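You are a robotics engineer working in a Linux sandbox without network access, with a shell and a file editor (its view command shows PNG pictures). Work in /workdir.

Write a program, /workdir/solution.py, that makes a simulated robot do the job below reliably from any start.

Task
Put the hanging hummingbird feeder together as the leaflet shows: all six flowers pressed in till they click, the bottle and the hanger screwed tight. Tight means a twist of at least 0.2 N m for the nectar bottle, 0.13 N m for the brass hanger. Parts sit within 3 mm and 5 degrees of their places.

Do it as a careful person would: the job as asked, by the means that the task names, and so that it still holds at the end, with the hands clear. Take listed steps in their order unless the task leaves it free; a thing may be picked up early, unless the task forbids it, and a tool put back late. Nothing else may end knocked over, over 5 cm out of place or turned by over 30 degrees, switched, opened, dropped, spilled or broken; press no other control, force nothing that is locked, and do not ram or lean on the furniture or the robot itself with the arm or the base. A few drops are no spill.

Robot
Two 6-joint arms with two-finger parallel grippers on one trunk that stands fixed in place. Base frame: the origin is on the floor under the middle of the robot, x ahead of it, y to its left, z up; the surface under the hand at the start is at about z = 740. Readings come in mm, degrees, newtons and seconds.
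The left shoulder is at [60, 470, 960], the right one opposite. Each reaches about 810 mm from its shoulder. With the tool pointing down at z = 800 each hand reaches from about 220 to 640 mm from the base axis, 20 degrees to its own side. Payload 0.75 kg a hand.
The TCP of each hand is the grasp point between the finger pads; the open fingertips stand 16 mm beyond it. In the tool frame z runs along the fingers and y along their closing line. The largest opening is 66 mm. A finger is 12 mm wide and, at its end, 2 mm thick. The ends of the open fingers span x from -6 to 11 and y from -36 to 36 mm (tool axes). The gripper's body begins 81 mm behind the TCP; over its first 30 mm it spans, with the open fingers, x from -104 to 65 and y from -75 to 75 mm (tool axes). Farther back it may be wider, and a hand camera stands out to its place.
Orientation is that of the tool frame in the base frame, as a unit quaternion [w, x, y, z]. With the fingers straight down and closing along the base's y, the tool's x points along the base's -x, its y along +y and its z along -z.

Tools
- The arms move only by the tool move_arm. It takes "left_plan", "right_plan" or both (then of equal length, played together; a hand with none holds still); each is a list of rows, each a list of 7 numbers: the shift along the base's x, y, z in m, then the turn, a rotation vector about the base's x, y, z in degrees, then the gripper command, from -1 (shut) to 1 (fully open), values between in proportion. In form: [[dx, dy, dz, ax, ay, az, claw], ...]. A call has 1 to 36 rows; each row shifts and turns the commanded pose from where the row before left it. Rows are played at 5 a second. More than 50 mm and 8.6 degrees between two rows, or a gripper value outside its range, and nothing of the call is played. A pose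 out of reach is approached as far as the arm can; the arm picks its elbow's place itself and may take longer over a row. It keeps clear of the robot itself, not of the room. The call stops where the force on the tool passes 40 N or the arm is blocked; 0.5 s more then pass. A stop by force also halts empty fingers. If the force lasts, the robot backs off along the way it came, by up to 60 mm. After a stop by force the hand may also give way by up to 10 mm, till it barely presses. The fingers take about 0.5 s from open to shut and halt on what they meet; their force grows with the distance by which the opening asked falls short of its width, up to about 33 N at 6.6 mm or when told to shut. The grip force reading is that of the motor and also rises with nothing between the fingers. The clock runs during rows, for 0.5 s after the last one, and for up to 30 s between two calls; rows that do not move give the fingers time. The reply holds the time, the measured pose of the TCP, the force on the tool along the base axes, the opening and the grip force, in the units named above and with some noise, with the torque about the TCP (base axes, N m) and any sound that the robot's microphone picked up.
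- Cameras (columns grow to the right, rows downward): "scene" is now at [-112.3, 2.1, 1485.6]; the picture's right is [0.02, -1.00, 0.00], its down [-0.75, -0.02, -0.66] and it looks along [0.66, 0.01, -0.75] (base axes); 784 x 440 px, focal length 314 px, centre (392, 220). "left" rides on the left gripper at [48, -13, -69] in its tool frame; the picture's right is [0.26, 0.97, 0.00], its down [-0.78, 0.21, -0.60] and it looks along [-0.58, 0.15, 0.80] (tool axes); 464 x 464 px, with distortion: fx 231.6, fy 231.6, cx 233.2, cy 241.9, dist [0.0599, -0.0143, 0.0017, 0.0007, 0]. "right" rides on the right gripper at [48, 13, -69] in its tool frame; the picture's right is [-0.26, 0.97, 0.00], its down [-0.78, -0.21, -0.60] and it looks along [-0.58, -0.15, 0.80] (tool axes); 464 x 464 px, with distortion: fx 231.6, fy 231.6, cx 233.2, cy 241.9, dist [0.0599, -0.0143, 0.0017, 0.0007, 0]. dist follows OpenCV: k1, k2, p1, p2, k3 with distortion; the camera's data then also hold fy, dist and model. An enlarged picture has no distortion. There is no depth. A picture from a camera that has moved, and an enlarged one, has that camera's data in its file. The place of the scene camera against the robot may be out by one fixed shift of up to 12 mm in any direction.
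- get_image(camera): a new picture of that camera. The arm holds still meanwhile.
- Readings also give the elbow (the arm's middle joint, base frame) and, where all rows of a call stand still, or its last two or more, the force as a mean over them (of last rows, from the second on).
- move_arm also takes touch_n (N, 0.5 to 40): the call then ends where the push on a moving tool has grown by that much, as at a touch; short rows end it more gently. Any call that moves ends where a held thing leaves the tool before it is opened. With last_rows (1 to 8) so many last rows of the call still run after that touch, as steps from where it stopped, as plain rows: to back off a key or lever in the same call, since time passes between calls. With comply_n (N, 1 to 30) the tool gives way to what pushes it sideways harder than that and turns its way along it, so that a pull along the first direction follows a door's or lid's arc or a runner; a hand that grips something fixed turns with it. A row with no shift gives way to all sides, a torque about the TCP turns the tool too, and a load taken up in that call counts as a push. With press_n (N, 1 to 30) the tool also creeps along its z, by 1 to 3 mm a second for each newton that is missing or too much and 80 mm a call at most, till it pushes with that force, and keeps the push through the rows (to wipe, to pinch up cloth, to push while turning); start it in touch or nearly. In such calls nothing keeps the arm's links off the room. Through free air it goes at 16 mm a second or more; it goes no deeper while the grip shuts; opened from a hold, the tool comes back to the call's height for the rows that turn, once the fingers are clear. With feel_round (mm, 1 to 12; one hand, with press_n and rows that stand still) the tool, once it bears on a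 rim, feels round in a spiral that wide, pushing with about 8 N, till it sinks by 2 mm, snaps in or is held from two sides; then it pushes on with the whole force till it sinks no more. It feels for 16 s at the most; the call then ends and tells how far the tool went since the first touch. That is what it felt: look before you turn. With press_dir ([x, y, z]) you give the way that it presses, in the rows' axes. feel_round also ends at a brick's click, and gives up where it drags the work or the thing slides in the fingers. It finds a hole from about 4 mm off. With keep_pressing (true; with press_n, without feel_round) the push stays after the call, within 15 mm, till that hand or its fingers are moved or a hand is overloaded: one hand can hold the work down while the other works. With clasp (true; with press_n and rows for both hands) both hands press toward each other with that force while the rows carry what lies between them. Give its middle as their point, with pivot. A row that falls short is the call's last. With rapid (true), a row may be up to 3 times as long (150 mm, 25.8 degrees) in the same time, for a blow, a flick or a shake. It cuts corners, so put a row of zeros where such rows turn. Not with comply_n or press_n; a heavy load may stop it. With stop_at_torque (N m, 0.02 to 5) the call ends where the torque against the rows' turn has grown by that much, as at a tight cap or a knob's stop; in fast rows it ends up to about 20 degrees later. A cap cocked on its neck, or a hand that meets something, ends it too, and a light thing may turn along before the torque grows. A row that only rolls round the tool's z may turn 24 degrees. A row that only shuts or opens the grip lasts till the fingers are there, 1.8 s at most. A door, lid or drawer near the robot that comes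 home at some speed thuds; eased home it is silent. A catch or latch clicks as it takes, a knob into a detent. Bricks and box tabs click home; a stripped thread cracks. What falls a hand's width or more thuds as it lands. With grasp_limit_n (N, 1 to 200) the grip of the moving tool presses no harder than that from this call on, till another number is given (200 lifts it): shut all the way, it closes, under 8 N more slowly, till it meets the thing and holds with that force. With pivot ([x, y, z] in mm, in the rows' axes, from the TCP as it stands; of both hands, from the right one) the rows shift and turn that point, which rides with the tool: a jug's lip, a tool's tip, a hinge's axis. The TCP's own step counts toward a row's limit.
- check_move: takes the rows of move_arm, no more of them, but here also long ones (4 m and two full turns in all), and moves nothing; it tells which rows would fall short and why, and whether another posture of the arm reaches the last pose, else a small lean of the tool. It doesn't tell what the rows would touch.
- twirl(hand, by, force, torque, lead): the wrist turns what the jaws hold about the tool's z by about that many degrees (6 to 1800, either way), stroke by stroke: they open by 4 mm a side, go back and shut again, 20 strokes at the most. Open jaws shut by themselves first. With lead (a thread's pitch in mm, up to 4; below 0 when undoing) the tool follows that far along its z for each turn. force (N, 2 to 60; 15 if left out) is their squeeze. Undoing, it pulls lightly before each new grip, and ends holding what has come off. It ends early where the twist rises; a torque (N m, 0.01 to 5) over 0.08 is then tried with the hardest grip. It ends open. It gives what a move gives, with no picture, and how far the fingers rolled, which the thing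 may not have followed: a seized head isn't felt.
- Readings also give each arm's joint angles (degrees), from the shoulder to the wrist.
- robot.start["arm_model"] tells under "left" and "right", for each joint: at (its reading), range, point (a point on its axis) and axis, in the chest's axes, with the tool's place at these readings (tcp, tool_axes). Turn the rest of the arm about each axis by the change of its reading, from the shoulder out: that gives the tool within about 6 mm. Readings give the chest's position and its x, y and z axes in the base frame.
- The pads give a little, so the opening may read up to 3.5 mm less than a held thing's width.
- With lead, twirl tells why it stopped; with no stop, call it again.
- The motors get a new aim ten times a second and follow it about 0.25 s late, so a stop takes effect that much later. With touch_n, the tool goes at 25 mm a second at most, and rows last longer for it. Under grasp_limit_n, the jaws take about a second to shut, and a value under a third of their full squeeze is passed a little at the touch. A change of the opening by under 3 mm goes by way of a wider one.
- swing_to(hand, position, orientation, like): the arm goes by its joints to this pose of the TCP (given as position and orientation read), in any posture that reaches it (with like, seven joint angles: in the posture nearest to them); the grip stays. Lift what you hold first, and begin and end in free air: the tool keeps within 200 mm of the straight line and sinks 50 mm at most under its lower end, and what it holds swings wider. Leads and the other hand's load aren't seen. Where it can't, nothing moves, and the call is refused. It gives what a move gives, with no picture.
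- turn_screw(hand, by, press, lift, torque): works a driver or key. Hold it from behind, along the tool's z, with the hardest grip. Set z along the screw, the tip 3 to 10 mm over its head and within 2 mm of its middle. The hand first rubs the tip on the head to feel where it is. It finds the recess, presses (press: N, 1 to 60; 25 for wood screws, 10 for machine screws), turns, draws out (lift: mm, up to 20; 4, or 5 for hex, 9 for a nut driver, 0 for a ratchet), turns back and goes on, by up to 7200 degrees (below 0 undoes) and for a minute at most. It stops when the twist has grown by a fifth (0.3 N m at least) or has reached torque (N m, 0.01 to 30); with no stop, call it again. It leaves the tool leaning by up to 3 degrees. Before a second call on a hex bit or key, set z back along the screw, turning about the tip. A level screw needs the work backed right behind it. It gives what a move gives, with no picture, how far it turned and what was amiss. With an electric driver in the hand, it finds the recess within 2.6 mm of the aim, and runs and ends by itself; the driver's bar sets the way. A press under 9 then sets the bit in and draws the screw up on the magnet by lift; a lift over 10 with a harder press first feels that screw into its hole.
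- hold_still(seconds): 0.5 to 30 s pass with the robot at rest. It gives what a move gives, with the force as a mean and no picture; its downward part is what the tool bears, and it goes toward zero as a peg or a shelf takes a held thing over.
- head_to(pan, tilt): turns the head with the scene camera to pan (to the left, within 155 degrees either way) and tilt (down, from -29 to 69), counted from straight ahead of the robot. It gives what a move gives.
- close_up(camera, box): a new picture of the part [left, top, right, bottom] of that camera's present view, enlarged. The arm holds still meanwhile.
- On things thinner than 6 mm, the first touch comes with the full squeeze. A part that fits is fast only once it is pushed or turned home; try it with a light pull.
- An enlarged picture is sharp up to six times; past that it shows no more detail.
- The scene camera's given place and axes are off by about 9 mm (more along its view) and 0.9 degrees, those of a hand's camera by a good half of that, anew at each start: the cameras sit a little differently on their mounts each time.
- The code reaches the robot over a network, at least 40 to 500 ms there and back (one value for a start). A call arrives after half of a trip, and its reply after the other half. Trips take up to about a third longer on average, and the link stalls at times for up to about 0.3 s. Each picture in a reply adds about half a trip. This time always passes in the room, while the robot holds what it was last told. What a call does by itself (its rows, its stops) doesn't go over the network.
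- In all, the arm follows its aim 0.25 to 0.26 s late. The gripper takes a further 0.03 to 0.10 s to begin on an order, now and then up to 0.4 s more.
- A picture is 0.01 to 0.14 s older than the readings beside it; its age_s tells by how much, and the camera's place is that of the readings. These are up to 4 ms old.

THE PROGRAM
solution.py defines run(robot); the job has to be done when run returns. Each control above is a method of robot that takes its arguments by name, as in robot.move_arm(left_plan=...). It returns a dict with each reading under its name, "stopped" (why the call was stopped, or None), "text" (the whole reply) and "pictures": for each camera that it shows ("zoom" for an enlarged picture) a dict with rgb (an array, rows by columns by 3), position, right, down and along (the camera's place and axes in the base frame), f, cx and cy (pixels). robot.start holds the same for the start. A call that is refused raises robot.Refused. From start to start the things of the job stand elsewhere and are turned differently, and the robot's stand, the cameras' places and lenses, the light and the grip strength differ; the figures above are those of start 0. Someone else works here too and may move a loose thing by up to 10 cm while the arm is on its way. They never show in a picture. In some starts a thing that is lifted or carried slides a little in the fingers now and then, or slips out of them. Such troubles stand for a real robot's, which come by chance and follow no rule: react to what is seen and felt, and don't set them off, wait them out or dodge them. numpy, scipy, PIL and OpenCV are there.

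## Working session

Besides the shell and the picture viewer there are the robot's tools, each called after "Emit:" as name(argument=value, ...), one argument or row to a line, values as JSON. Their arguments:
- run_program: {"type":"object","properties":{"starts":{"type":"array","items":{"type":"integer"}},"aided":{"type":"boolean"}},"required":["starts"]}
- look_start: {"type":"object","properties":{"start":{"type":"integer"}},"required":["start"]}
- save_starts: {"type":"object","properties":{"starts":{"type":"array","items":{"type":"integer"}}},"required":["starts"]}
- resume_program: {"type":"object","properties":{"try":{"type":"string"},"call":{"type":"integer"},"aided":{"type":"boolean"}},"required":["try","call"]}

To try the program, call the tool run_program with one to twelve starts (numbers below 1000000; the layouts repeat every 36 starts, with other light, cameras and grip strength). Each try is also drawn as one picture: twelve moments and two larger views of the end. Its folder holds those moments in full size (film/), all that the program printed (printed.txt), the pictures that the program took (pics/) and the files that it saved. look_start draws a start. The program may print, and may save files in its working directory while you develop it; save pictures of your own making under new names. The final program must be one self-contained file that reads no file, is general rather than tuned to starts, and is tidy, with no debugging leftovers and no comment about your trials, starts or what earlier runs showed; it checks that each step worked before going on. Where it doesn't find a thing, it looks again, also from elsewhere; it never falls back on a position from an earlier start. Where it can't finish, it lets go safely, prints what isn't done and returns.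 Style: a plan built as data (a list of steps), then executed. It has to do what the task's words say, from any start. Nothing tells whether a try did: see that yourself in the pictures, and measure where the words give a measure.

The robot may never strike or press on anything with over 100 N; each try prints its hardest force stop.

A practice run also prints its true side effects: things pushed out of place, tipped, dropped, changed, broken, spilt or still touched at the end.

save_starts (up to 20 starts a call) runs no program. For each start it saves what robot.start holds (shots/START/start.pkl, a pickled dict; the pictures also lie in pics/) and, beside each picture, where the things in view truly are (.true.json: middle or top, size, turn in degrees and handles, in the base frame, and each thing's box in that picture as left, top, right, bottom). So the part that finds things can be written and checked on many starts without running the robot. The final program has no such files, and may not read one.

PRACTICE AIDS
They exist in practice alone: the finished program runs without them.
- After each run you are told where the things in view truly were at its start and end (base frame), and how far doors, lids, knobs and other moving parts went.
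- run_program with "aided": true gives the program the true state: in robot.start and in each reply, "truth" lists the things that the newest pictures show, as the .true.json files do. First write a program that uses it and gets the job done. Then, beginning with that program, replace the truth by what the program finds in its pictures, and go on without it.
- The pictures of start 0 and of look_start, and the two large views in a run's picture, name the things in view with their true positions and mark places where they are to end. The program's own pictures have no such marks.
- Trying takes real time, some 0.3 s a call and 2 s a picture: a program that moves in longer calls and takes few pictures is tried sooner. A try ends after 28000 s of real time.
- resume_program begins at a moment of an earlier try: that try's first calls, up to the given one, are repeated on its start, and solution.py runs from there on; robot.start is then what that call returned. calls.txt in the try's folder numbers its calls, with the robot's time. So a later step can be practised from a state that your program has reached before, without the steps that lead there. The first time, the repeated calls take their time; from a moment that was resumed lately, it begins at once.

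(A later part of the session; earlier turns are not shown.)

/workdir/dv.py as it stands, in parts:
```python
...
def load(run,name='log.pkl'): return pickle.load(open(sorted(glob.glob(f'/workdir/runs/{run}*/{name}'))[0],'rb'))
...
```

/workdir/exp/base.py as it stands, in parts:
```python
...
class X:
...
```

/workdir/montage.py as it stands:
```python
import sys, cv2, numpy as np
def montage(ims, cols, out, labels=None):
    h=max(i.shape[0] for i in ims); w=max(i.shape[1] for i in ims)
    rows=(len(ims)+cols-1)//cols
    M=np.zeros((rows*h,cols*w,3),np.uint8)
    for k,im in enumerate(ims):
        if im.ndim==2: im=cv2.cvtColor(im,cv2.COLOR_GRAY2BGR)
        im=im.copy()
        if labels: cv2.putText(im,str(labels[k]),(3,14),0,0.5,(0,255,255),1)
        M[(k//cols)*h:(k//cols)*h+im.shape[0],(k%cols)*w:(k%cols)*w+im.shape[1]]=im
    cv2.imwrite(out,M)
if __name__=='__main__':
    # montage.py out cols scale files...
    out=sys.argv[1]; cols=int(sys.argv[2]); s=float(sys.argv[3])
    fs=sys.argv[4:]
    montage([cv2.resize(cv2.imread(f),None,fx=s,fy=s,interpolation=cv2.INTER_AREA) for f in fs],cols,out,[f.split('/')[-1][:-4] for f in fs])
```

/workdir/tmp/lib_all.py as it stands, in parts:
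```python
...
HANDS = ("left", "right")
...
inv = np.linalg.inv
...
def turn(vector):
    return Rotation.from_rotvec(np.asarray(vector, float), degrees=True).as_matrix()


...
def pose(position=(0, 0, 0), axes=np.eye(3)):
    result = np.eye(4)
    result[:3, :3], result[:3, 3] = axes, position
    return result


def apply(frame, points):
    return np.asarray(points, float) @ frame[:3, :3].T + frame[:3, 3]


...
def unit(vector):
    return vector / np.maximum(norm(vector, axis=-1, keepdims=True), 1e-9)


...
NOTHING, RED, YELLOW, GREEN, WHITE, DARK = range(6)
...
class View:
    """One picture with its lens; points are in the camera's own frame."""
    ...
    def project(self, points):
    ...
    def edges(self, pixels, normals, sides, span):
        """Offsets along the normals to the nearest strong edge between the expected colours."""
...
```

```bash
cd /workdir && cat src/d_view.py dv.py mk.py exp/base.py
```

```text
# -------------------------------------------------------------------- vision

def likeness(rgb, colour):
    """How much white-balanced pixels look like a colour: above 0 they do, 1 is certain."""
    r, g, b = np.moveaxis(rgb, -1, 0)
    top = np.maximum(np.maximum(r, g), b) + 12
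    if colour == RED:
        return ((r - 2 * g + b) / top - 0.13) / 0.17
    if colour == YELLOW:
        return ((np.minimum(r, g * 1.15) - b) / top - 0.47) / 0.12
    if colour == GREEN:
        return ((g - np.maximum(r, b)) / top - 0.08) / 0.15
    if colour == WHITE:
        return np.minimum((b / top - 0.72) / 0.12, (top - 100) / 30)
    return (100 - top) / 25


class Fit:
    """A part's pose in a camera's frame, with how well the picture bears it out."""

    def __init__(self, frame, information=None, support=0.0, seen=0.0):
        self.frame, self.information, self.support, self.seen = frame, information, support, seen


class View:
    """One picture with its lens; points are in the camera's own frame."""

    def __init__(self, picture, camera, gains=1.0):
        self.camera = camera
        self.rgb = picture["rgb"].astype(np.float32) * np.float32(gains)
        self.size = np.array(self.rgb.shape[1::-1])
        self.focal = np.array([picture["f"], picture.get("fy", picture["f"])])
        self.centre = np.array([picture["cx"], picture["cy"]]) - 0.5
        self.lens = np.array(picture.get("dist", np.zeros(5)), float)
        axes = np.stack([picture["right"], picture["down"], picture["along"]], 1)
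        self.reported = pose(picture["position"], Rotation.from_matrix(axes).as_matrix())
        self.blocked = np.zeros(self.rgb.shape[:2], np.uint8)

    def project(self, points):
        flat = points[..., :2] / np.maximum(points[..., 2:], 1.0)
        x, y = flat[..., 0], flat[..., 1]
        k1, k2, p1, p2, _ = self.lens
        r2 = np.minimum(x * x + y * y, 3.0)
        bend = np.stack([2 * p1 * x * y + p2 * (r2 + 2 * x * x),
                         p1 * (r2 + 2 * y * y) + 2 * p2 * x * y], -1)
        return (flat * (1 + k1 * r2 + k2 * r2 * r2)[..., None] + bend) * self.focal + self.centre

    def rays(self, pixels):
        flat = (np.asarray(pixels, float).reshape(-1, 1, 2) - self.centre) / self.focal
        flat = cv2.undistortPoints(flat, np.eye(3), self.lens)[:, 0]
        return unit(np.c_[flat, np.ones(len(flat))])

    def sample(self, image, pixels):
        pixels = pixels.astype(np.float32)
        return cv2.remap(image, pixels[..., 0], pixels[..., 1], cv2.INTER_LINEAR,
                         borderMode=cv2.BORDER_REPLICATE)

    def shows(self, pixels, margin=3):
        inside = ((pixels > margin) & (pixels < self.size - 1 - margin)).all(-1)
        index = np.clip(np.nan_to_num(pixels), 0, self.size - 1).astype(int)
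        return inside & (self.blocked[index[..., 1], index[..., 0]] == 0)

    def scale(self, point):
        """Pixels to the mm at a point."""
        return self.focal[0] / max(point[2], 20.0)

    def cast(self, shape, frame, pixels):
        return shape.cast(inv(frame)[:3, 3], self.rays(pixels) @ frame[:3, :3])

    def outline(self, shape, frame, spacing=5.0):
        """Points of the part where one colour borders on another, with their normals."""
        eye = inv(frame)[:3, 3]
        points, tangents = shape.contour(eye, spacing / self.scale(apply(frame, shape.middle)))
        pixels = self.project(apply(frame, points))
        normals = unit(self.project(apply(frame, points + 0.05 * tangents)) - pixels) @ [[0, 1], [-1, 0]]
        keep = self.shows(pixels) & (apply(frame, points)[:, 2] > 20)
        points, pixels, normals = points[keep], pixels[keep], normals[keep]
        if len(points) == 0:
            return points, normals, np.zeros((0, 2), int)
        probes = pixels + np.array([-0.1, 0.1, -1.5, 1.5])[:, None, None] * normals
        colours, depths = (a.reshape(4, -1) for a in self.cast(shape, frame, probes))
        keep = (colours[0] != colours[1]) & (colours[:2] == colours[2:]).all(0)
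        keep &= norm(points - eye, axis=1) < depths[:2].min(0) + 4
        return points[keep], normals[keep], colours[:2, keep].T

    def edges(self, pixels, normals, sides, span):
        """Offsets along the normals to the nearest strong edge between the expected colours."""
        step = max(0.5, span / 14)
        gap = int(round(max(1.0, self.focal[0] / 500, step) / step))
        count = int(span / step) + 2 * gap
        offsets = np.arange(-count, count + 1) * step
        strips = self.sample(self.rgb, pixels[:, None] + offsets[None, :, None] * normals[:, None])
        smooth = ndimage.gaussian_filter1d(strips, gap * 0.6, axis=1, mode="nearest")
        strength = norm(smooth[:, 3 * gap:-gap] - smooth[:, gap:-3 * gap], axis=2)
        before, after = smooth[:, :-4 * gap], smooth[:, 4 * gap:]
        offsets = offsets[2 * gap:-2 * gap]
        contrast = np.zeros_like(strength)
        for side, (own, other) in enumerate(((before, after), (after, before))):
            for colour in set(sides[:, side]) - {NOTHING}:
                rows = sides[:, side] == colour
                if colour == DARK:
                    change = 2 * np.log((other[rows].max(2) + 5) / (own[rows].max(2) + 5))
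                else:
                    inside = likeness(own[rows], colour)
                    change = np.minimum(inside - likeness(other[rows], colour), 2 * inside + 2)
                contrast[rows] = np.maximum(contrast[rows], np.clip(change - 0.25, 0, 1))
        peaks = np.zeros_like(strength, bool)
        peaks[:, 1:-1] = (strength[:, 1:-1] >= strength[:, :-2]) & (strength[:, 1:-1] > strength[:, 2:])
        merit = peaks * contrast * np.sqrt(strength) * (1 - 0.5 * (offsets / span) ** 2)
        best = np.clip(merit.argmax(1), 1, len(offsets) - 2)
        rows = np.arange(len(pixels))
        low, mid, high = (strength[rows, best + k] for k in (-1, 0, 1))
        fine = np.clip(0.5 * (high - low) / np.maximum(2 * mid - low - high, 1e-6), -0.5, 0.5)
        return offsets[best] + fine * step, merit[rows, best] > 0.5

    def refine(self, shape, frame, spread, reach=3.0):
        """Pull a part's outline onto the picture's edges, which lie within reach (mm).

        spread holds the prior deviations: three shifts and three turns in the part's axes.
        """
        def placed(change):
            return frame @ pose(shape.middle + change[:3], turn(change[3:])) @ pose(-shape.middle)

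        prior = np.diag(1 / np.square(np.asarray(spread, float)))
        scale = self.scale(apply(frame, shape.middle))
        blur = max(1.0, self.focal[0] / 700)
        spans = np.geomspace(max(reach * scale, 3 * blur), 2.5 * blur, 4)
        change = np.zeros(6)
        for span in [*spans, spans[-1]]:
            points, normals, sides = self.outline(shape, placed(change))
            if len(points) < 8:
                return Fit(frame)
            pixels = self.project(apply(placed(change), points))
            offsets, found = self.edges(pixels, normals, sides, span)
            targets = (pixels * normals).sum(1) + offsets

            def misses(change):
                return (self.project(apply(placed(change), points)) * normals).sum(1) - targets

            error = misses(change)
            slopes = np.stack([misses(change + 0.01 * e) - error for e in np.eye(6)], 1) / 0.01
            noise = max(span / 4, 0.6 * blur)
            step = np.zeros(6)
            for _ in range(5):
                weights = found / (1 + ((error + slopes @ step) / noise) ** 2) ** 2 / noise ** 2
                weights *= min(1.0, 60 / len(points))
                information = (slopes.T * weights) @ slopes
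                step = -np.linalg.solve(information + prior, (slopes.T * weights) @ error + prior @ change)
            change += step
        agree = found & (abs(misses(change)) < max(1.2 * blur, 0.35 * scale))
        return Fit(placed(change), information, float(agree.mean()), float(agree.sum()))

import mk,pickle,glob,os,sys
from montage import montage
open('/workdir/tmp/lib_all.py','w').write(mk.source())
sys.path.insert(0,'/workdir/tmp')
from lib_all import *
np.set_printoptions(precision=2,suppress=True,linewidth=200)
def load(run,name='log.pkl'): return pickle.load(open(sorted(glob.glob(f'/workdir/runs/{run}*/{name}'))[0],'rb'))
def overlay(v,items,crop=None,size=464):
    im=np.clip(v.rgb,0,255).astype(np.uint8)[:,:,::-1].copy(); o=np.zeros(2); k=1
    if crop is not None:
        uv=v.project(apply(crop[1],crop[0].hull)); c=(uv.min(0)+uv.max(0))/2; r=max((uv.max(0)-uv.min(0)).max()*.65,10); o=c-r; k=size/(2*r)
        im=cv2.warpAffine(im,np.array([[k,0,-o[0]*k],[0,k,-o[1]*k]]),(size,size),flags=cv2.INTER_CUBIC)
    for sh,fr in items:
        P,n,s=v.outline(sh,fr)
        for u in (v.project(apply(fr,P))-o)*k: cv2.circle(im,tuple(np.round(u*16).astype(int)),14,(255,0,0),-1,cv2.LINE_AA,4)
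    return im
import glob,sys
def source(upto='z'): return ''.join(open(f).read() for f in sorted(glob.glob('/workdir/src/*.py')) if f.split('/')[-1][0]<=upto)
if __name__=='__main__':
    s=source()
    for f in sys.argv[1:]: s+='\n\n'+open(f).read()
    open('/workdir/solution.py','w').write(s)
import numpy as np, cv2, pickle
from scipy.spatial.transform import Rotation as Rot
R0=np.diag([-1.,1,-1])
def rv(v): return Rot.from_rotvec(np.asarray(v,float),degrees=True).as_matrix()
def tovec(R): return Rot.from_matrix(R).as_rotvec(degrees=True)
def quat(q): return Rot.from_quat([q[1],q[2],q[3],q[0]]).as_matrix()
def toolR(yaw,tilt=0): return rv([0,0,yaw])@rv([0,-tilt,0])@R0
class X:
    def __init__(s,robot):
        s.robot=robot; s.r=dict(robot.start); s.log=[]
        s.cmd={h:s.pose(h) for h in('left','right')}
        s.grip={'left':1,'right':1}
    def pose(s,h): return np.array(s.r[h+'_position'],float),quat(s.r[h+'_orientation'])
    def call(s,name,**k):
        r=getattr(s.robot,name)(**k)
        s.r.update({a:b for a,b in r.items()})
        return r
    def go(s,h,p,R=None,grip=None,step=35,**k):
        p0,Ra=s.cmd[h]; p=np.array(p,float)
        if R is None: R=Ra
        if grip is not None: s.grip[h]=grip
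        w=tovec(R@Ra.T)
        n=int(max(1,np.ceil(np.linalg.norm(p-p0)/step),np.ceil(np.linalg.norm(w)/8)))
        row=[*((p-p0)/n/1000),*(w/n),s.grip[h]]
        while n>0:
            m=min(n,34); n-=m
            r=s.call('move_arm',**{h+'_plan':[[float(x) for x in row]]*m},**k)
            if r['stopped']: print('STOP',r['stopped'])
        s.cmd[h]=(p,R)
        return r
    def show(s,h,tag=''):
        p,R=s.pose(h); print(tag,h,np.round(p,1),'err',np.round(p-s.cmd[h][0],1),np.round(tovec(R@s.cmd[h][1].T),1),'F',s.r[h+'_force'],'T',s.r[h+'_ft_torque'],'op',s.r[h+'_opening'],s.r[h+'_grasp_force'],'q',s.r[h+'_joint angles'])
    def pic(s,cam,box=None,tag=''):
        r=s.call('get_image',camera=cam) if box is None else s.call('close_up',camera=cam,box=[float(b) for b in box])
        p=list(r['pictures'].values())[0]
        s.log.append(dict(tag=tag,cam=cam,pic=p,state={a:b for a,b in s.r.items() if a not in('pictures','text')},cmd=dict(s.cmd)))
        return p
    def zoom_at(s,view,P,z=6,tag=''):
        d=np.array(P,float)-view['position']; w=d@view['along']
        u=view['cx']+view['f']*(d@view['right'])/w; v=view['cy']+view['f']*(d@view['down'])/w
        a,b=392/z,220/z
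        u=np.clip(u,a,784-a); v=np.clip(v,b,440-b)
        return s.pic('scene',[u-a,v-b,u+a,v+b],tag)
    def save(s): pickle.dump(dict(log=s.log,start={a:b for a,b in s.robot.start.items() if a!='pictures'}),open('log.pkl','wb'))
def Rz(a): return rv([0,0,a])
def Ry(a): return rv([0,a,0])
UP,FO,HA,KINK=305.85,300.0,199.7,11.23
SH={'left':np.array([60,470,960.]),'right':np.array([60,-470,960.])}
def FK(h,q):
    A=Rz(q[0]); e=SH[h]+A@Ry(q[1]+KINK)@[0,0,UP]; B=A@Ry(q[1]+q[2]); w=e+B@[0,0,FO]
    R=B@Rz(q[3])@Ry(q[4])@Rz(q[5]); return w+R[:,2]*HA,R
def IK(h,p,R):
    w=p-R[:,2]*HA-SH[h]; a=np.degrees(np.arctan2(w[1],w[0])); d=np.linalg.norm(w)
    b=np.degrees(np.arccos(np.clip((d*d-UP*UP-FO*FO)/(2*UP*FO),-1,1)))
    s=np.degrees(np.arctan2(np.hypot(w[0],w[1]),w[2])-np.arctan2(FO*np.sin(np.radians(b)),UP+FO*np.cos(np.radians(b))))
    M=(Rz(a)@Ry(s+b)).T@R
    return np.array([a,s-KINK,b+KINK,*np.degrees([np.arctan2(M[1,2],M[0,2]),np.arccos(M[2,2]),np.arctan2(M[2,1],-M[2,0])])])
def jrows(x,h,Q):
    rows=[]
    for q in Q:
        p,R=FK(h,q); p0,Ra=x.cmd[h]
        rows.append([float(v) for v in (*((p-p0)/1000),*tovec(R@Ra.T),x.grip[h])]); x.cmd[h]=(p,R)
    return rows
def jgo(x,h,Q,tag='',**k):
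    r=x.call('move_arm',**{h+'_plan':jrows(x,h,Q)},**k)
    x.log.append(dict(tag=tag,h=h,qc=np.array(Q[-1]),q=IK(h,*x.pose(h)),p=x.pose(h)[0],pc=x.cmd[h][0],qr=x.r[h+'_joint angles'],F=x.r[h+'_force'],T=x.r[h+'_ft_torque'],t=x.r['time']))
```

View /workdir/start0/pics/000_scene.png

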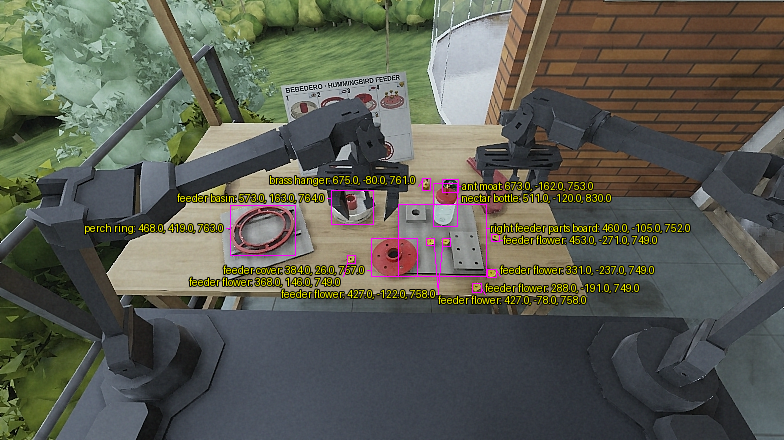

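```bash
cd /workdir && cat an4.py && cat an5.py && ls tmp runs && cat shots/0/pics/000_scene.true.json | head -c 2500
```

```text
from dv import *
# frames of the parts in start 12
TR=dict(basin=pose((397,337,740)),ring=pose((453,581,759)),cover=pose((353,127,749),about_z(0)),moat=pose((487,13,749)),flower=pose((395,-95,740)),hanger=pose((335,-111,740),about_z(56)))
ax=about_z(83)[:,0]; TR['bottle']=pose(np.array([501,264,769])-ax*81,swing(UP,ax))
def coarse(v,sh,fr,reach=25):
    best=None
    c=apply(fr,sh.middle); s=v.scale(c)
    uv=v.project(apply(fr,sh.hull)); lo=uv.min(0)-3*s; hi=uv.max(0)+3*s; k=max(1,(hi-lo).max()/70)
    n=np.ceil((hi-lo)/k).astype(int); m=int(reach*s/k)
    g=np.stack(np.meshgrid(np.arange(-m,n[0]+m),np.arange(-m,n[1]+m)),-1)*k+lo
    col=v.cast(sh,fr,g[m:-m,m:-m])[0].reshape(n[1],n[0]); im=v.sample(v.rgb,g); ok=v.shows(g,0); sc=0
    for cc in set(col.ravel())-{NOTHING,DARK}:
        sc=sc+cv2.matchTemplate((np.clip(likeness(im,cc),-1,1)*ok).astype(np.float32),np.where(col==cc,1,-.3).astype(np.float32),cv2.TM_CCORR)
    j,i=np.unravel_index(sc.argmax(),sc.shape); d=(np.array([i,j])-m)*k
    r=v.rays(v.project(c)+d)[0]; return shifted(fr,r*norm(c)-c)
def views():
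    V={k:[] for k in TR}
    for l in load('008')['log']:
        t=l['tag']; n=(t+' -').split()[0].replace('_w','')
        if n in V and 'lying' not in t and (not t.endswith('_w') or n in('basin','ring','bottle','cover')):
            v=View(l['pic'],l['cam'],[1,1,1]); v.blocked=cv2.dilate(cv2.morphologyEx(((v.rgb.max(2)<75)&(np.ptp(v.rgb,axis=2)<14)).astype(np.uint8),cv2.MORPH_OPEN,np.ones((21,21))),np.ones((9,9))); V[n].append(v)
    for l in load('003')['log']:
        for n in V:
            v=View(l['pic'],'scene',[.93,1.03,1.08])
            if l['tag'] and v.shows(v.project(apply(inv(v.reported)@TR[n],SHAPES[n].hull))).mean()>.9: V[n].append(v)
    return V
def first(n,v,sh):
    fr=coarse(v,sh,inv(v.reported)@TR[n],20)
    yaws=range(0,72,18) if n=='flower' else (0,20,40) if n=='cover' else (0,90) if n=='hanger' else (0,)
    sp=[8,8,8,2,2,15] if v.camera!='scene' else [8,8,8,.7,.7,15]
    return max((v.refine(sh,fr@pose(axes=about_z(y)),sp,3 if n in('flower','hanger') else 6) for y in yaws),key=lambda f:f.seen)
if __name__=='__main__':
    V=views(); ims=[]
    for n in V:
        for v in V[n][:2]+V[n][-1:]:
            f=first(n,v,SHAPES[n]); ims.append(overlay(v,[(SHAPES[n],f.frame)],(SHAPES[n],f.frame),260)); print(n,v.camera,round(f.support,2),f.seen,(v.reported@f.frame)[:3,3]-TR[n][:3,3])
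    montage(ims,6,'tmp/m.png')
from an4 import *
from scipy.spatial import cKDTree
def eye(R,r): return [(R+r*np.cos(a),r*np.sin(a)) for a in np.linspace(0,2*np.pi,13)]
B={
'basin':(dict(R=67,zf=8,Rw=62,Rt=60,Ri=57,zt=28,zb=4,pi=12.5,po=16,pz=48),lambda R,zf,Rw,Rt,Ri,zt,zb,pi,po,pz:Shape((WHITE,[(0,0),(R,0),(R,zf),(Rw,zf),(Rt,zt),(Ri,zt),(Ri,zb),(0,zb)]),(RED,tube(pi,po,zb,pz)))),
'ring':(dict(a=82,R=92,h=9,c=62,d=66,g=8,g0=0.5),lambda a,R,h,c,d,g,g0:Shape((RED,tube(a,R,0,h)),(RED,tube(c,d,g0,g)))),
'cover':(dict(R=63,e=2,ri=17,ro=22,zc=4,h=18,rp=44,zp=4,rh=4),lambda R,e,ri,ro,zc,h,rp,zp,rh:Shape((RED,[(ri,0),(R,0),(R,e),(rp-5,zp),(ro,zc),(ro,h),(ri,h),(ri,0)]),*[(DARK,[(0,.05),(rh,.05)],p) for p in around(6,rp,zp)])),
'flower':(dict(rs=3.7,zh=10,rp=6.3,op=5.5,h=18,c=.6),lambda rs,zh,rp,op,h,c:Shape((YELLOW,[(0,0),(2.5,0),(rs,2),(rs,zh),(0,zh)]),*[(YELLOW,[(0,zh),(rp-c,zh),(rp,zh+c),(rp,h-c),(rp-c,h),(0,h)],p) for p in around(5,op)])),
'moat':(dict(R=25,Rb=24.9,Ri=23,h=22,ti=4,to=7.5,th=26,zb=3),lambda R,Rb,Ri,h,ti,to,th,zb:Shape((GREEN,[(ti,0),(Rb,0),(R,h),(Ri,h),(Ri,zb),(to,zb),(to,th),(ti,th),(ti,0)]))),
'hanger':(dict(R=13,h=17,c=1.5,er=10,et=2.3,ez=29),lambda R,h,c,er,et,ez:Shape((YELLOW,[(0,0),(R,0),(R,h),(R-c,h+c),(0,h+c)]),(YELLOW,eye(er,et),pose((0,0,ez),turn((90,0,0)))))),
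'bottle':(dict(rn=12,z1=13,rc=21,z2=17,r3=26.5,z3=24,R=28.8,z4=32,z5=113,Rc=29,z6=125,r7=26,z7=128,rs=3.5,H=162),lambda rn,z1,rc,z2,r3,z3,R,z4,z5,Rc,z6,r7,z7,rs,H:Shape((WHITE,rod(rn,0,z1)),(RED,rod(rc,z1,z2)),(WHITE,[(0,z2),(rc-1,z2),(r3,z3),(R,z4),(R,z5),(0,z5)]),(RED,[(0,z5),(Rc,z5),(Rc,z6),(r7,z7),(0,z7)]),(YELLOW,rod(rs,z7,H)))),
}
def creases(v,sh,fr,span):
    e=inv(fr)[:3,3]; P,T=sh.contour(e,5/v.scale(apply(fr,sh.middle))); uv=v.project(apply(fr,P))
    n=unit(v.project(apply(fr,P+.05*T))-uv)@[[0,1],[-1,0]]
    c,d=(a.reshape(2,-1) for a in v.cast(sh,fr,uv+np.array([-.1,.1])[:,None,None]*n))
    k=v.shows(uv)&(c[0]==c[1])&(c[0]!=0)&(abs(norm(P-e,axis=1)-d.min(0))<.7); P,uv,n=P[k],uv[k],n[k]
    if not len(P): return P,n,np.zeros(0),np.zeros(0,bool)
    o=np.arange(-span-1,span+1.01,.25); st=v.sample(cv2.GaussianBlur(v.rgb,(0,0),.8),uv[:,None]+o[None,:,None]*n[:,None])
    g=norm(st[:,8:]-st[:,:-8],axis=2); b=g.argmax(1)
    return P,n,o[4:-4][b],(g.max(1)>22)&(b>0)&(b<g.shape[1]-1)
V=views(); ims=[]
for name in sys.argv[1:]:
    par,build=B[name]; keys=list(par); x=np.array([par[k] for k in keys],float); x0=x.copy()
    vs=V[name]; F=[first(name,v,build(*x)).frame for v in vs]; F0=[inv(v.reported)@TR[name] for v in vs]
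    if name=='flower': vs,F,F0=vs[1:],F[1:],F0[1:]
    for it,span in enumerate([7,6,5,4,4,3,3,2.5,2.5,2.5]):
        sh=build(*x); rows=[];rhs=[]; nx=len(x); N=nx+6*len(vs); sup=[]
        for i,(v,fr) in enumerate(zip(vs,F)):
            P,n,s=v.outline(sh,fr); off,ok=v.edges(v.project(apply(fr,P)),n,s,span); sup.append(np.mean(ok&(abs(off)<1)))
            if it>2 and name not in('flower','hanger'):
                P2,n2,o2,k2=creases(v,sh,fr,span); P,n,off,ok=np.r_[P,P2],np.r_[n,n2],np.r_[off,o2],np.r_[ok,k2]
            f=lambda fr,P:(v.project(apply(fr,P))*n).sum(1); b=f(fr,P); J=np.zeros((len(P),N)); sp=5/v.scale(apply(fr,sh.middle))
            for j in range(nx):
                Q=build(*(x+1e-3*np.eye(nx)[j])).contour(inv(fr)[:3,3],sp)[0]; d,k=cKDTree(Q).query(P); J[:,j]=np.where(d<.01,(f(fr,Q[k])-b)/1e-3,0)
            for j in range(6):
                e=1e-3*np.eye(6)[j]; J[:,nx+6*i+j]=(f(fr@pose(e[:3],turn(e[3:])),P)-b)/1e-3
            w=ok/(1+(off/(span/3))**2)*.5; rows.append(J*w[:,None]); rhs.append(off*w)
            D=inv(fr)@F0[i]; pr=np.zeros((6,N)); sg=np.array([6,6,6,.8,.8,1e3] if v.camera=='scene' else [9,9,9,2.5,2.5,1e3]); sg[5]=30
            pr[:,nx+6*i:nx+6*i+6]=np.diag(1/sg); rows.append(pr); rhs.append(np.r_[D[:3,3],turn_vector(swing(UP,D[:3,2]))]/sg)
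        sg=np.array([{('basin','R'):.3,('basin','pz'):.3,('ring','R'):.3,('cover','R'):.3,('bottle','H'):.2,('flower','h'):.2}.get((name,k),2.) for k in keys])
        rows.append(np.eye(nx,N)/sg[:,None]); rhs.append((x0-x)/sg)
        d=np.linalg.lstsq(np.concatenate(rows),np.concatenate(rhs),rcond=None)[0]; x+=d[:nx]
        F=[fr@pose(e[:3],turn(e[3:])) for fr,e in zip(F,d[nx:].reshape(-1,6))]
    print(name,{k:round(float(a),1) for k,a in zip(keys,x)},np.round(sup,2))
    sh=build(*x)
    for i in (0,-2):
        v,fr=vs[i],F[i]; im=overlay(v,[(sh,fr)],(sh,fr),330)
        uv=v.project(apply(fr,sh.hull)); c=(uv.min(0)+uv.max(0))/2; r=max((uv.max(0)-uv.min(0)).max()*.65,10)
        if name not in('flower','hanger'):
          for u in (v.project(apply(fr,creases(v,sh,fr,2)[0]))-c+r)*330/2/r: cv2.circle(im,tuple(np.round(u*16).astype(int)),10,(0,255,255),-1,cv2.LINE_AA,4)
        ims.append(im)
montage(ims,5,'tmp/m.png')
runs:
002_start0
003_start12
004_start16
004_start52
005_start16
005_start52
006_start17
007_start1
008_start12

tmp:
an2.txt
cal.pkl
lib_all.py
m.png
m2.png
m3.png
{"time_s": 0.0, "things": [{"name": "feeder basin", "centre": [573.0, 163.0, 764.0], "size": [134.0, 134.0, 48.0], "yaw": 83.0, "tilt": 0, "foot_top_z": [740.0, 788.0], "box": [331, 190, 373, 224]}, {"name": "perch ring", "centre": [468.0, 419.0, 763.0], "size": [184.0, 184.0, 9.0], "yaw": -66.0, "tilt": 0, "foot_top_z": [759.0, 768.0], "box": [230, 205, 295, 255]}, {"name": "feeder cover", "centre": [384.0, 26.0, 757.0], "size": [126.0, 126.0, 18.0], "yaw": 88.0, "tilt": 7, "foot_top_z": [740.0, 774.0], "box": [371, 238, 417, 276]}, {"name": "ant moat", "centre": [673.0, -162.0, 753.0], "size": [52.0, 52.0, 26.0], "yaw": 109.0, "tilt": 0, "foot_top_z": [740.0, 766.0], "box": [442, 179, 458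, 192]}, {"name": "feeder flower", "centre": [368.0, 146.0, 749.0], "size": [23.0, 22.0, 18.0], "yaw": 33.0, "tilt": 0, "foot_top_z": [740.0, 758.0], "box": [347, 255, 355, 263]}, {"name": "feeder flower", "centre": [331.0, -237.0, 749.0], "size": [23.0, 22.0, 18.0], "yaw": -9.0, "tilt": 0, "foot_top_z": [740.0, 758.0], "box": [487, 269, 496, 277]}, {"name": "feeder flower", "centre": [427.0, -122.0, 758.0], "size": [23.0, 22.0, 18.0], "yaw": -4.0, "tilt": 0, "foot_top_z": [749.0, 767.0], "box": [442, 238, 450, 246]}, {"name": "feeder flower", "centre": [288.0, -191.0, 749.0], "size": [23.0, 22.0, 18.0], "yaw": -166.0, "tilt": 0, "foot_top_z": [740.0, 758.0], "box": [472, 283, 481, 292]}, {"name": "feeder flower", "centre": [427.0, -78.0, 758.0], "size": [23.0, 22.0, 18.0], "yaw": 158.0, "tilt": 0, "foot_top_z": [749.0, 767.0], "box": [426, 238, 434, 245]}, {"name": "feeder flower", "centre": [453.0, -271.0, 749.0], "size": [23.0, 22.0, 18.0], "yaw": -78.0, "tilt": 0, "foot_top_z": [740.0, 758.0], "box": [491, 234, 499, 241]}, {"name": "nectar bottle", "centre": [511.0, -120.0, 830.0], "size": [58.0, 58.0, 162.0], "yaw": -3.0, "tilt": 0, "foot_top_z": [749.0, 911.0], "box": [433, 183, 457, 226]}, {"name": "brass hanger", "centre": [675.0, -80.0, 761.0], "size": [26.0, 26.0, 41.0], "yaw": -23.0, "tilt": 0, "foot_top_z": [740.0, 781.0], "box": [422, 178, 430, 190]}, {"name": "right feeder parts board", "centre": [460.0, -105.0, 752.0], "size": [240.0, 260.0, 25.0], "yaw": -90.0, "tilt": 0, "foot_top_z": [740.0, 765.0], "box": [398, 204, 486, 276]}]}
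```

```bash
cd /workdir && cat an2.py | head -120; cat an3.py | head -150
```

```text
from dev import *
from an1 import assoc, pose_of, model
import sys
from scipy.sparse import lil_matrix
def finger_mask(L):
    g=np.stack([l['pic']['rgb'].max(2) for l in L]); m=(np.percentile(g,85,axis=0)<95).astype(np.uint8)
    return cv2.dilate(m,np.ones((9,9),np.uint8))
F=np.array([[487,-218,763],[287,-245,754],[612,-210,754],[316,-5,754],[385,68,754],[319,93,754]],float)
def flowers(pic):
    r=pic['rgb'].astype(np.float32); y=(np.minimum(r[...,0],r[...,1])-r[...,2])/(r.max(2)+1)
    m=(y>0.5)&(r.max(2)>120); m=ndi.binary_fill_holes(m).astype(np.uint8)
    n,lab,st,ce=cv2.connectedComponentsWithStats(m)
    return np.array([[*ce[i],st[i,4]] for i in range(1,n) if st[i,4]>40 and st[i,0]>0 and st[i,1]>0 and st[i,0]+st[i,2]<464]).reshape(-1,3)
out={}
for run in ('005_start16','005_start52'):
    D=load(run); L=[l for l in D['log'] if l['tag']=='cal']
    FM={h:finger_mask([l for l in L if l['cam']==h]) for h in('left','right')}
    A=[assoc(l['pic']) for l in L]; X=[a[2] if a else np.zeros(6) for a in A]
    sift=cv2.SIFT_create(1500,contrastThreshold=0.02); KP=[]
    for l in L:
        k,d=sift.detectAndCompute(cv2.cvtColor(l['pic']['rgb'],cv2.COLOR_RGB2GRAY),1-FM[l['cam']]); KP.append((np.array([a.pt for a in k])-.25,d))
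    pairs=[]; bf=cv2.BFMatcher()
    cam=lambda i:rays(L[i]['pic'],KP[i][0],(np.zeros(3),np.eye(3)))
    N=[cam(i) for i in range(len(L))]
    for i in range(len(L)):
        for j in range(i+1,len(L)):
            Ri,Rj=camof(L[i]['pic'])[1],camof(L[j]['pic'])[1]
            if np.linalg.norm(tovec(Ri.T@Rj))>60: continue
            ms=[a for a,b in bf.knnMatch(KP[i][1],KP[j][1],k=2) if a.distance<.75*b.distance]
            if len(ms)<12: continue
            a=N[i][[m.queryIdx for m in ms]]; b=N[j][[m.trainIdx for m in ms]]
            E,mk=cv2.findEssentialMat(a[:,:2],b[:,:2],np.eye(3),cv2.RANSAC,.999,1/231)
            if mk is None or mk.sum()<12: continue
            k=np.where(mk[:,0]>0)[0][:60]; a,b=a[k],b[k]
            pairs.append((i,j,a/np.linalg.norm(a,axis=1)[:,None],b/np.linalg.norm(b,axis=1)[:,None]))
    FL=[]
    for i,l in enumerate(L):
        f=flowers(l['pic']); uv=proj(l['pic'],F,pose_of(l['pic'],X[i])); ks=[];us=[]
        for k in range(6):
            if len(f):
                d=np.linalg.norm(f[:,:2]-uv[k],axis=1); j=d.argmin(); u=f[j,:2].astype(int); r=int(np.sqrt(f[j,2]))
                if d[j]<12 and not FM[l['cam']][max(0,u[1]-r//2):u[1]+r//2,max(0,u[0]-r//2):u[0]+r//2].any(): ks.append(k);us.append(f[j,:2])
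        FL.append((ks,np.array(us).reshape(-1,2)))
    def res(z,parts=False):
        M=z[:36].reshape(12,3); P=[pose_of(l['pic'],z[36+6*i:42+6*i]) for i,l in enumerate(L)]; r=[];ow=[]
        for i,l in enumerate(L):
            if A[i]: r.append(2*(proj(l['pic'],M[A[i][0]],P[i])-A[i][1]).ravel()); ow.append((i,-1))
            r.append(.7*(proj(l['pic'],F[FL[i][0]],P[i])-FL[i][1]).ravel()); ow.append((i,))
            r.append(z[36+6*i:42+6*i]/[60,60,60,15,15,15]); ow.append((i,))
        for i,j,a,b in pairs:
            t=P[j][0]-P[i][0]; a=a@P[i][1].T; b=b@P[j][1].T
            if np.linalg.norm(camof(L[i]['pic'])[0]-camof(L[j]['pic'])[0])<20: continue
            na=np.cross(t,a); nb=np.cross(t,b)
            r.append(231*2*np.einsum('ij,ij->i',na,b)/np.sqrt((na**2).sum(1)+(nb**2).sum(1))); ow.append((i,j))
        return (r,ow) if parts else np.concatenate(r)
    z=np.r_[model([756,405,-182,765,46.8,45]).ravel(),np.concatenate(X)]
    r,ow=res(z,True); S=lil_matrix((sum(map(len,r)),len(z)),dtype=int); o=0
    for a,w in zip(r,ow):
        for i in w:
            if i<0: S[o:o+len(a),:36]=1
            else: S[o:o+len(a),36+6*i:42+6*i]=1
        o+=len(a)
    from scipy.optimize._numdiff import approx_derivative, group_columns
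    g=group_columns(S)
    for it in range(14):
        f=res(z); J=approx_derivative(res,z,method='2-point',abs_step=1e-3,sparsity=(S,g)).toarray()
        c=max(1,8*.6**it); w=1/(1+(f/c)**2); z=z-np.linalg.solve((J.T*w)@J+1e-4*np.eye(len(z)),(J.T*w)@f)
    print(run,len(pairs),np.median(abs(res(z)))); print(z[:36].reshape(12,3).T)
    out[run]=[]
    for i,l in enumerate(L):
        x=z[36+6*i:42+6*i]; h=l['cam']; Rt=quat(l['state'][h+'_orientation']); pt=np.array(l['state'][h+'_position'])
        p,R=camof(l['pic']); tcp=p+x[:3]+rv(x[3:])@(pt-p); q=np.array(l['state'][h+'_joint angles'])
        m=D['start']['arm_model'][h]; _,_,ax,pp=fk(m,q[J6],True)
        wr=pp[4]; dw=p+x[:3]+rv(x[3:])@(wr-p)-wr
        print(h[0],np.round(q[J6]).astype(int),'dTCP',np.round(tcp-pt).astype(int),'dW',np.round(dw).astype(int),'rot',np.round(x[3:],1),'tool',np.round(Rt.T@x[3:],1))
        out[run].append(dict(h=h,q=q,pt=pt,Rt=Rt,cam=camof(l['pic']),true=pose_of(l['pic'],x),cmd=l['cmd'][h]))
    out[run+'m']=D['start']
pickle.dump(out,open('tmp/cal.pkl','wb'))
from dev import *
C=pickle.load(open('tmp/cal.pkl','rb'))
for run in ('005_start16','005_start52'):
  for h in('right','left'):
    S=[s for s in C[run] if s['h']==h]; m=C[run+'m']['arm_model'][h]
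    def res(z):
        r=[]
        for s in S:
            q=s['q'][J6]; p0,Ra=fk(m,q); p1,Rb=fk(m,q+z[:6])
            p=s['pt']+p1-p0; R=Rb@Ra.T@s['Rt']
            c=s['Rt'].T@(s['cam'][0]-s['pt']); Rc=s['Rt'].T@s['cam'][1]
            r.append(np.r_[p+R@(c+z[6:9])-s['true'][0]-[0,0,8+z[12]],4*tovec(R@rv(z[9:12])@Rc@s['true'][1].T)])
        return np.r_[np.ravel(r),z[:6]/3,z[6:9]/6,z[9:12]/.6,z[12]/2]
    r=least_squares(res,np.zeros(13),loss='cauchy')
    e=r.fun[:-13].reshape(-1,6)/[1,1,1,4,4,4]
    print(run,h,r.x,'med',np.median(abs(e),0),'p85',np.percentile(abs(e),85,axis=0))
```

```bash
cd /workdir && cat > t1.py <<'E'
from dv import *
D=load('008'); L=[l for l in D['log'] if l['tag'].startswith('fingers')]
ims=[]
for l in L:
    h=l['cam']; print(l['tag'],h,l['state'][h+'_opening'],l['pic']['f'],l['pic']['cx'],l['pic']['cy'])
    im=(255*(l['pic']['rgb'][:,:,::-1]/255.)**.6).astype(np.uint8); ims.append(im)
montage(ims[:8],4,'tmp/m.png')
print(D['start']['arm_model']['right'])
E
python3 t1.py
```

```text
fingers right 66.0 231.6 233.2 241.9
fingers right 43.0 231.6 233.2 241.9
fingers right 23.0 231.6 233.2 241.9
fingers right 0.0 231.6 233.2 241.9
{'at': [65.25, 43.3, 0.0, 43.57, 0.13, 94.03, 65.09], 'range': [[-175.0, 175.0], [-104.0, 70.0], [0.0, 0.0], [2.0, 178.0], [-175.0, 175.0], [-105.0, 126.0], [-175.0, 175.0]], 'point': [[60.0, -470.0, -48.1], [60.0, -470.0, 0.0], [60.0, -470.0, 0.0], [164.3, -243.8, 177.5], [247.9, -62.4, 188.4], [289.7, 28.2, 193.8], [288.8, 26.8, 89.1]], 'axis': [[0.0, 0.0, 1.0], [-0.9081, 0.4187, 0.0], [0.0, 0.0, 0.0], [-0.9081, 0.4187, 0.0], [0.4181, 0.9068, 0.0545], [-0.9082, 0.4186, 0.0022], [-0.0086, -0.0135, -0.9999]], 'slides': [False, False, False, False, False, False, False], 'tcp': [288.1, 25.5, -5.9], 'tool_axes': [[-1.0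, -0.002, 0.0079], [-0.0021, 0.9999, -0.0135], [-0.0079, -0.0135, -0.9999]]}
```

View /workdir/tmp/m.png

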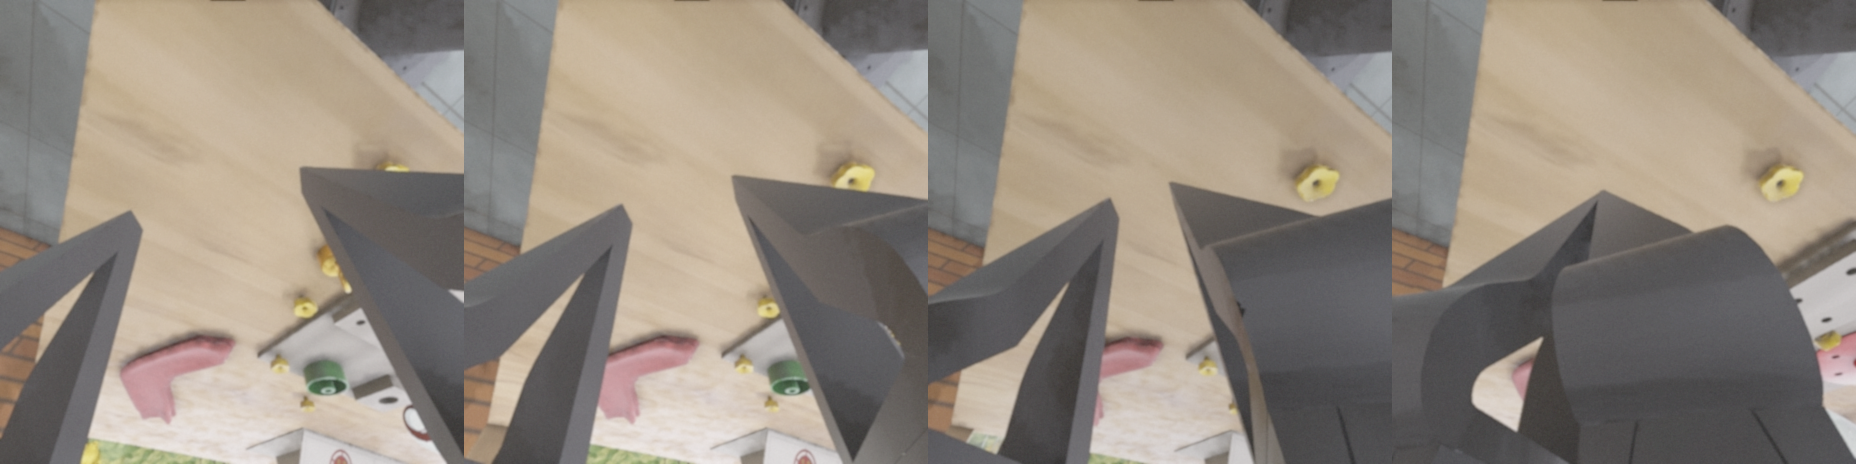

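```bash
cd /workdir && cat > t2.py <<'E'
from dv import *
S=[]
def tool(r,h):
    w,x,y,z=r[h+'_orientation']; return pose(r[h+'_position'],Rotation.from_quat([x,y,z,w]).as_matrix())
for s in range(20):
    r=pickle.load(open(f'shots/{s}/start.pkl','rb'))
    for h in HANDS:
        v=View(r['pictures'][h],h); S.append(([(v,r[h+'_opening'])],inv(tool(r,h))@v.reported,h))
print(r['pictures']['left']['right'],r['pictures']['left']['position'],[k for k in r['pictures']['left']],[k for k in r])
print(S[-2][1],S[-1][1],S[0][1])
D=load('008'); L=[l for l in D['log'] if l['tag'].startswith('fingers')][:3]
S.append(([(View(l['pic'],'right'),l['state']['right_opening']) for l in L],S[-1][1],'right'))
def line(g,o):
    do,xb,xf,t,sx,sy,bx,by=g; P=[];T=[]
    for s in(-1,1):
        y=o/2+do
        C=np.array([[xb+bx*40,y+by*40,-24],[xb,y,16],[xf,y,16],[xf,y+t,16],[xf+sx*30,y+t+sy*30,-14]])*[1,s,1]
        for k,n in((0,14),(1,5),(3,14)):
            a=((np.arange(n)+1)/(n+1))[:,None]; P.append(C[k]+a*(C[k+1]-C[k])); T.append(np.tile(unit(C[k+1]-C[k])*s,(n,1)))
    return np.concatenate(P),np.concatenate(T)
g=np.array([0,-6,6,2,.2,.5,0,0.]); X=np.zeros((len(S),6))
def pr(v,M,x,P): return v.project(apply(inv(M@pose(x[:3],turn(x[3:]))),P))
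for it,span in enumerate([25,20,14,10,7,5,3,3,2.5,2.5]):
    N=len(g)+6*len(S); A=np.zeros((N,N)); b=np.zeros(N); sup=[]
    for i,(vs,M,h) in enumerate(S):
        for v,o in vs:
            P,T=line(g,o); uv=pr(v,M,X[i],P); n=unit(pr(v,M,X[i],P+.1*T)-uv)@[[0,1],[-1,0]]
            off,ok=v.edges(uv,n,np.tile([DARK,NOTHING] if SG>0 else [NOTHING,DARK],(len(P),1)),span) if (SG:=int(sys.argv[1])) else 0
            J=np.zeros((len(P),N))
            for j in range(len(g)): J[:,j]=((pr(v,M,X[i],line(g+1e-3*np.eye(len(g))[j],o)[0])-uv)*n).sum(1)/1e-3
            for j in range(6): J[:,len(g)+6*i+j]=((pr(v,M,X[i]+1e-3*np.eye(6)[j],P)-uv)*n).sum(1)/1e-3
            w=ok/(1+(off/(span/2.5))**2)**2/(span/4)**2; A+=(J.T*w)@J; b+=(J.T*w)@off; sup.append(np.mean(ok&(abs(off)<.7)))
    sg=np.r_[[2,1,2,2,.5,.5,.1,.1],np.tile([3,3,3,.35,.35,.35],len(S))]; z=np.r_[g-[0,-6,6,2,.2,.5,0,0],X.ravel()]
    d=np.linalg.solve(A+np.diag(1/sg**2),b-z/sg**2); g+=d[:len(g)]; X+=d[len(g):].reshape(-1,6)
print(np.round(g,3).tolist(),np.round(sup,2)); print(X.mean(0),X.std(0)); print(np.sqrt(np.diag(inv(A+np.diag(1/sg**2))))[:14])
ims=[]
for i in(0,3,6,-1):
    vs,M,h=S[i]; v,o=vs[-1]; im=cv2.resize((255*(v.rgb[120:360,80:400,::-1]/255.)**.6).astype(np.uint8),None,fx=2,fy=2)
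    for u in (pr(v,M,X[i],line(g,o)[0])-[80,120]+.25)*2: cv2.circle(im,tuple(np.round(u*16).astype(int)),18,(0,0,255),-1,cv2.LINE_AA,4)
    ims.append(im)
montage(ims,2,'tmp/m.png')
E
python3 t2.py 1 | tail -7; python3 t2.py -1
```

```text
 [  0.97   0.2    0.15 -11.97]
 [ -0.    -0.6    0.8  -68.97]
 [  0.     0.     0.     1.  ]]
[-2.424, -7.245, 8.184, 0.253, 0.337, -0.183, 0.123, 0.119] [0.02 0.09 0.06 0.11 0.09 0.09 0.09 0.11 0.06 0.09 0.15 0.26 0.08 0.2  0.08 0.11 0.2  0.11 0.12 0.12 0.03 0.09 0.18 0.11 0.15 0.15 0.08 0.06 0.11 0.06 0.24 0.2  0.06 0.08 0.02 0.23 0.05 0.23 0.08
 0.12 0.02 0.08 0.03]
[-0.99  0.06  0.21  0.    0.02  0.  ] [2.97 2.35 2.3  0.07 0.13 0.07]
[0.23 0.53 0.49 0.16 0.01 0.   0.02 0.01 0.71 1.31 2.78 0.34 0.34 0.35]
[-0.25  0.97  0.01] [ 333.6  219.  1056.5] ['position', 'right', 'down', 'along', 'f', 'cx', 'cy', 'fy', 'dist', 'model', 'age_s', 'rgb'] ['stopped', 'text', 'time', 'left_position', 'left_orientation', 'left_force', 'left_ft_torque', 'left_opening', 'left_grasp_force', 'left_joint angles', 'left_elbow', 'right_position', 'right_orientation', 'right_force', 'right_ft_torque', 'right_opening', 'right_grasp_force', 'right_joint angles', 'right_elbow', 'chest position', 'chest axes', 'head pan, tilt', 'pictures', 'arm_model']
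[[  0.26  -0.77  -0.58  48.7 ]
 [  0.97   0.21   0.15 -12.88]
 [  0.    -0.6    0.8  -68.79]
 [  0.     0.     0.     1.  ]] [[ -0.26  -0.78  -0.58  48.02]
 [  0.97  -0.2   -0.15  12.77]
 [  0.    -0.6    0.8  -69.27]
 [  0.     0.     0.     1.  ]] [[  0.25  -0.78  -0.58  47.55]
 [  0.97   0.2    0.15 -11.97]
 [ -0.    -0.6    0.8  -68.97]
 [  0.     0.     0.     1.  ]]
[0.105, -2.195, 7.624, 2.267, 0.206, 0.422, -0.358, 0.098] [0.95 0.85 0.83 1.   0.95 0.98 1.   0.98 0.86 0.95 0.95 0.95 0.97 0.98 0.94 0.98 0.95 0.95 0.94 1.   0.94 0.98 0.88 0.98 0.98 0.98 0.89 0.97 0.98 0.95 0.94 0.98 0.94 0.88 0.98 1.   0.98 0.27 0.21
 0.92 0.94 1.   0.97]
[ 0.87  0.62  0.41 -0.01  0.04 -0.02] [2.65 2.26 4.6  0.21 0.19 0.29]
[0.07 0.43 0.43 0.28 0.   0.01 0.01 0.   0.4  0.44 0.32 0.2  0.22 0.07]
```

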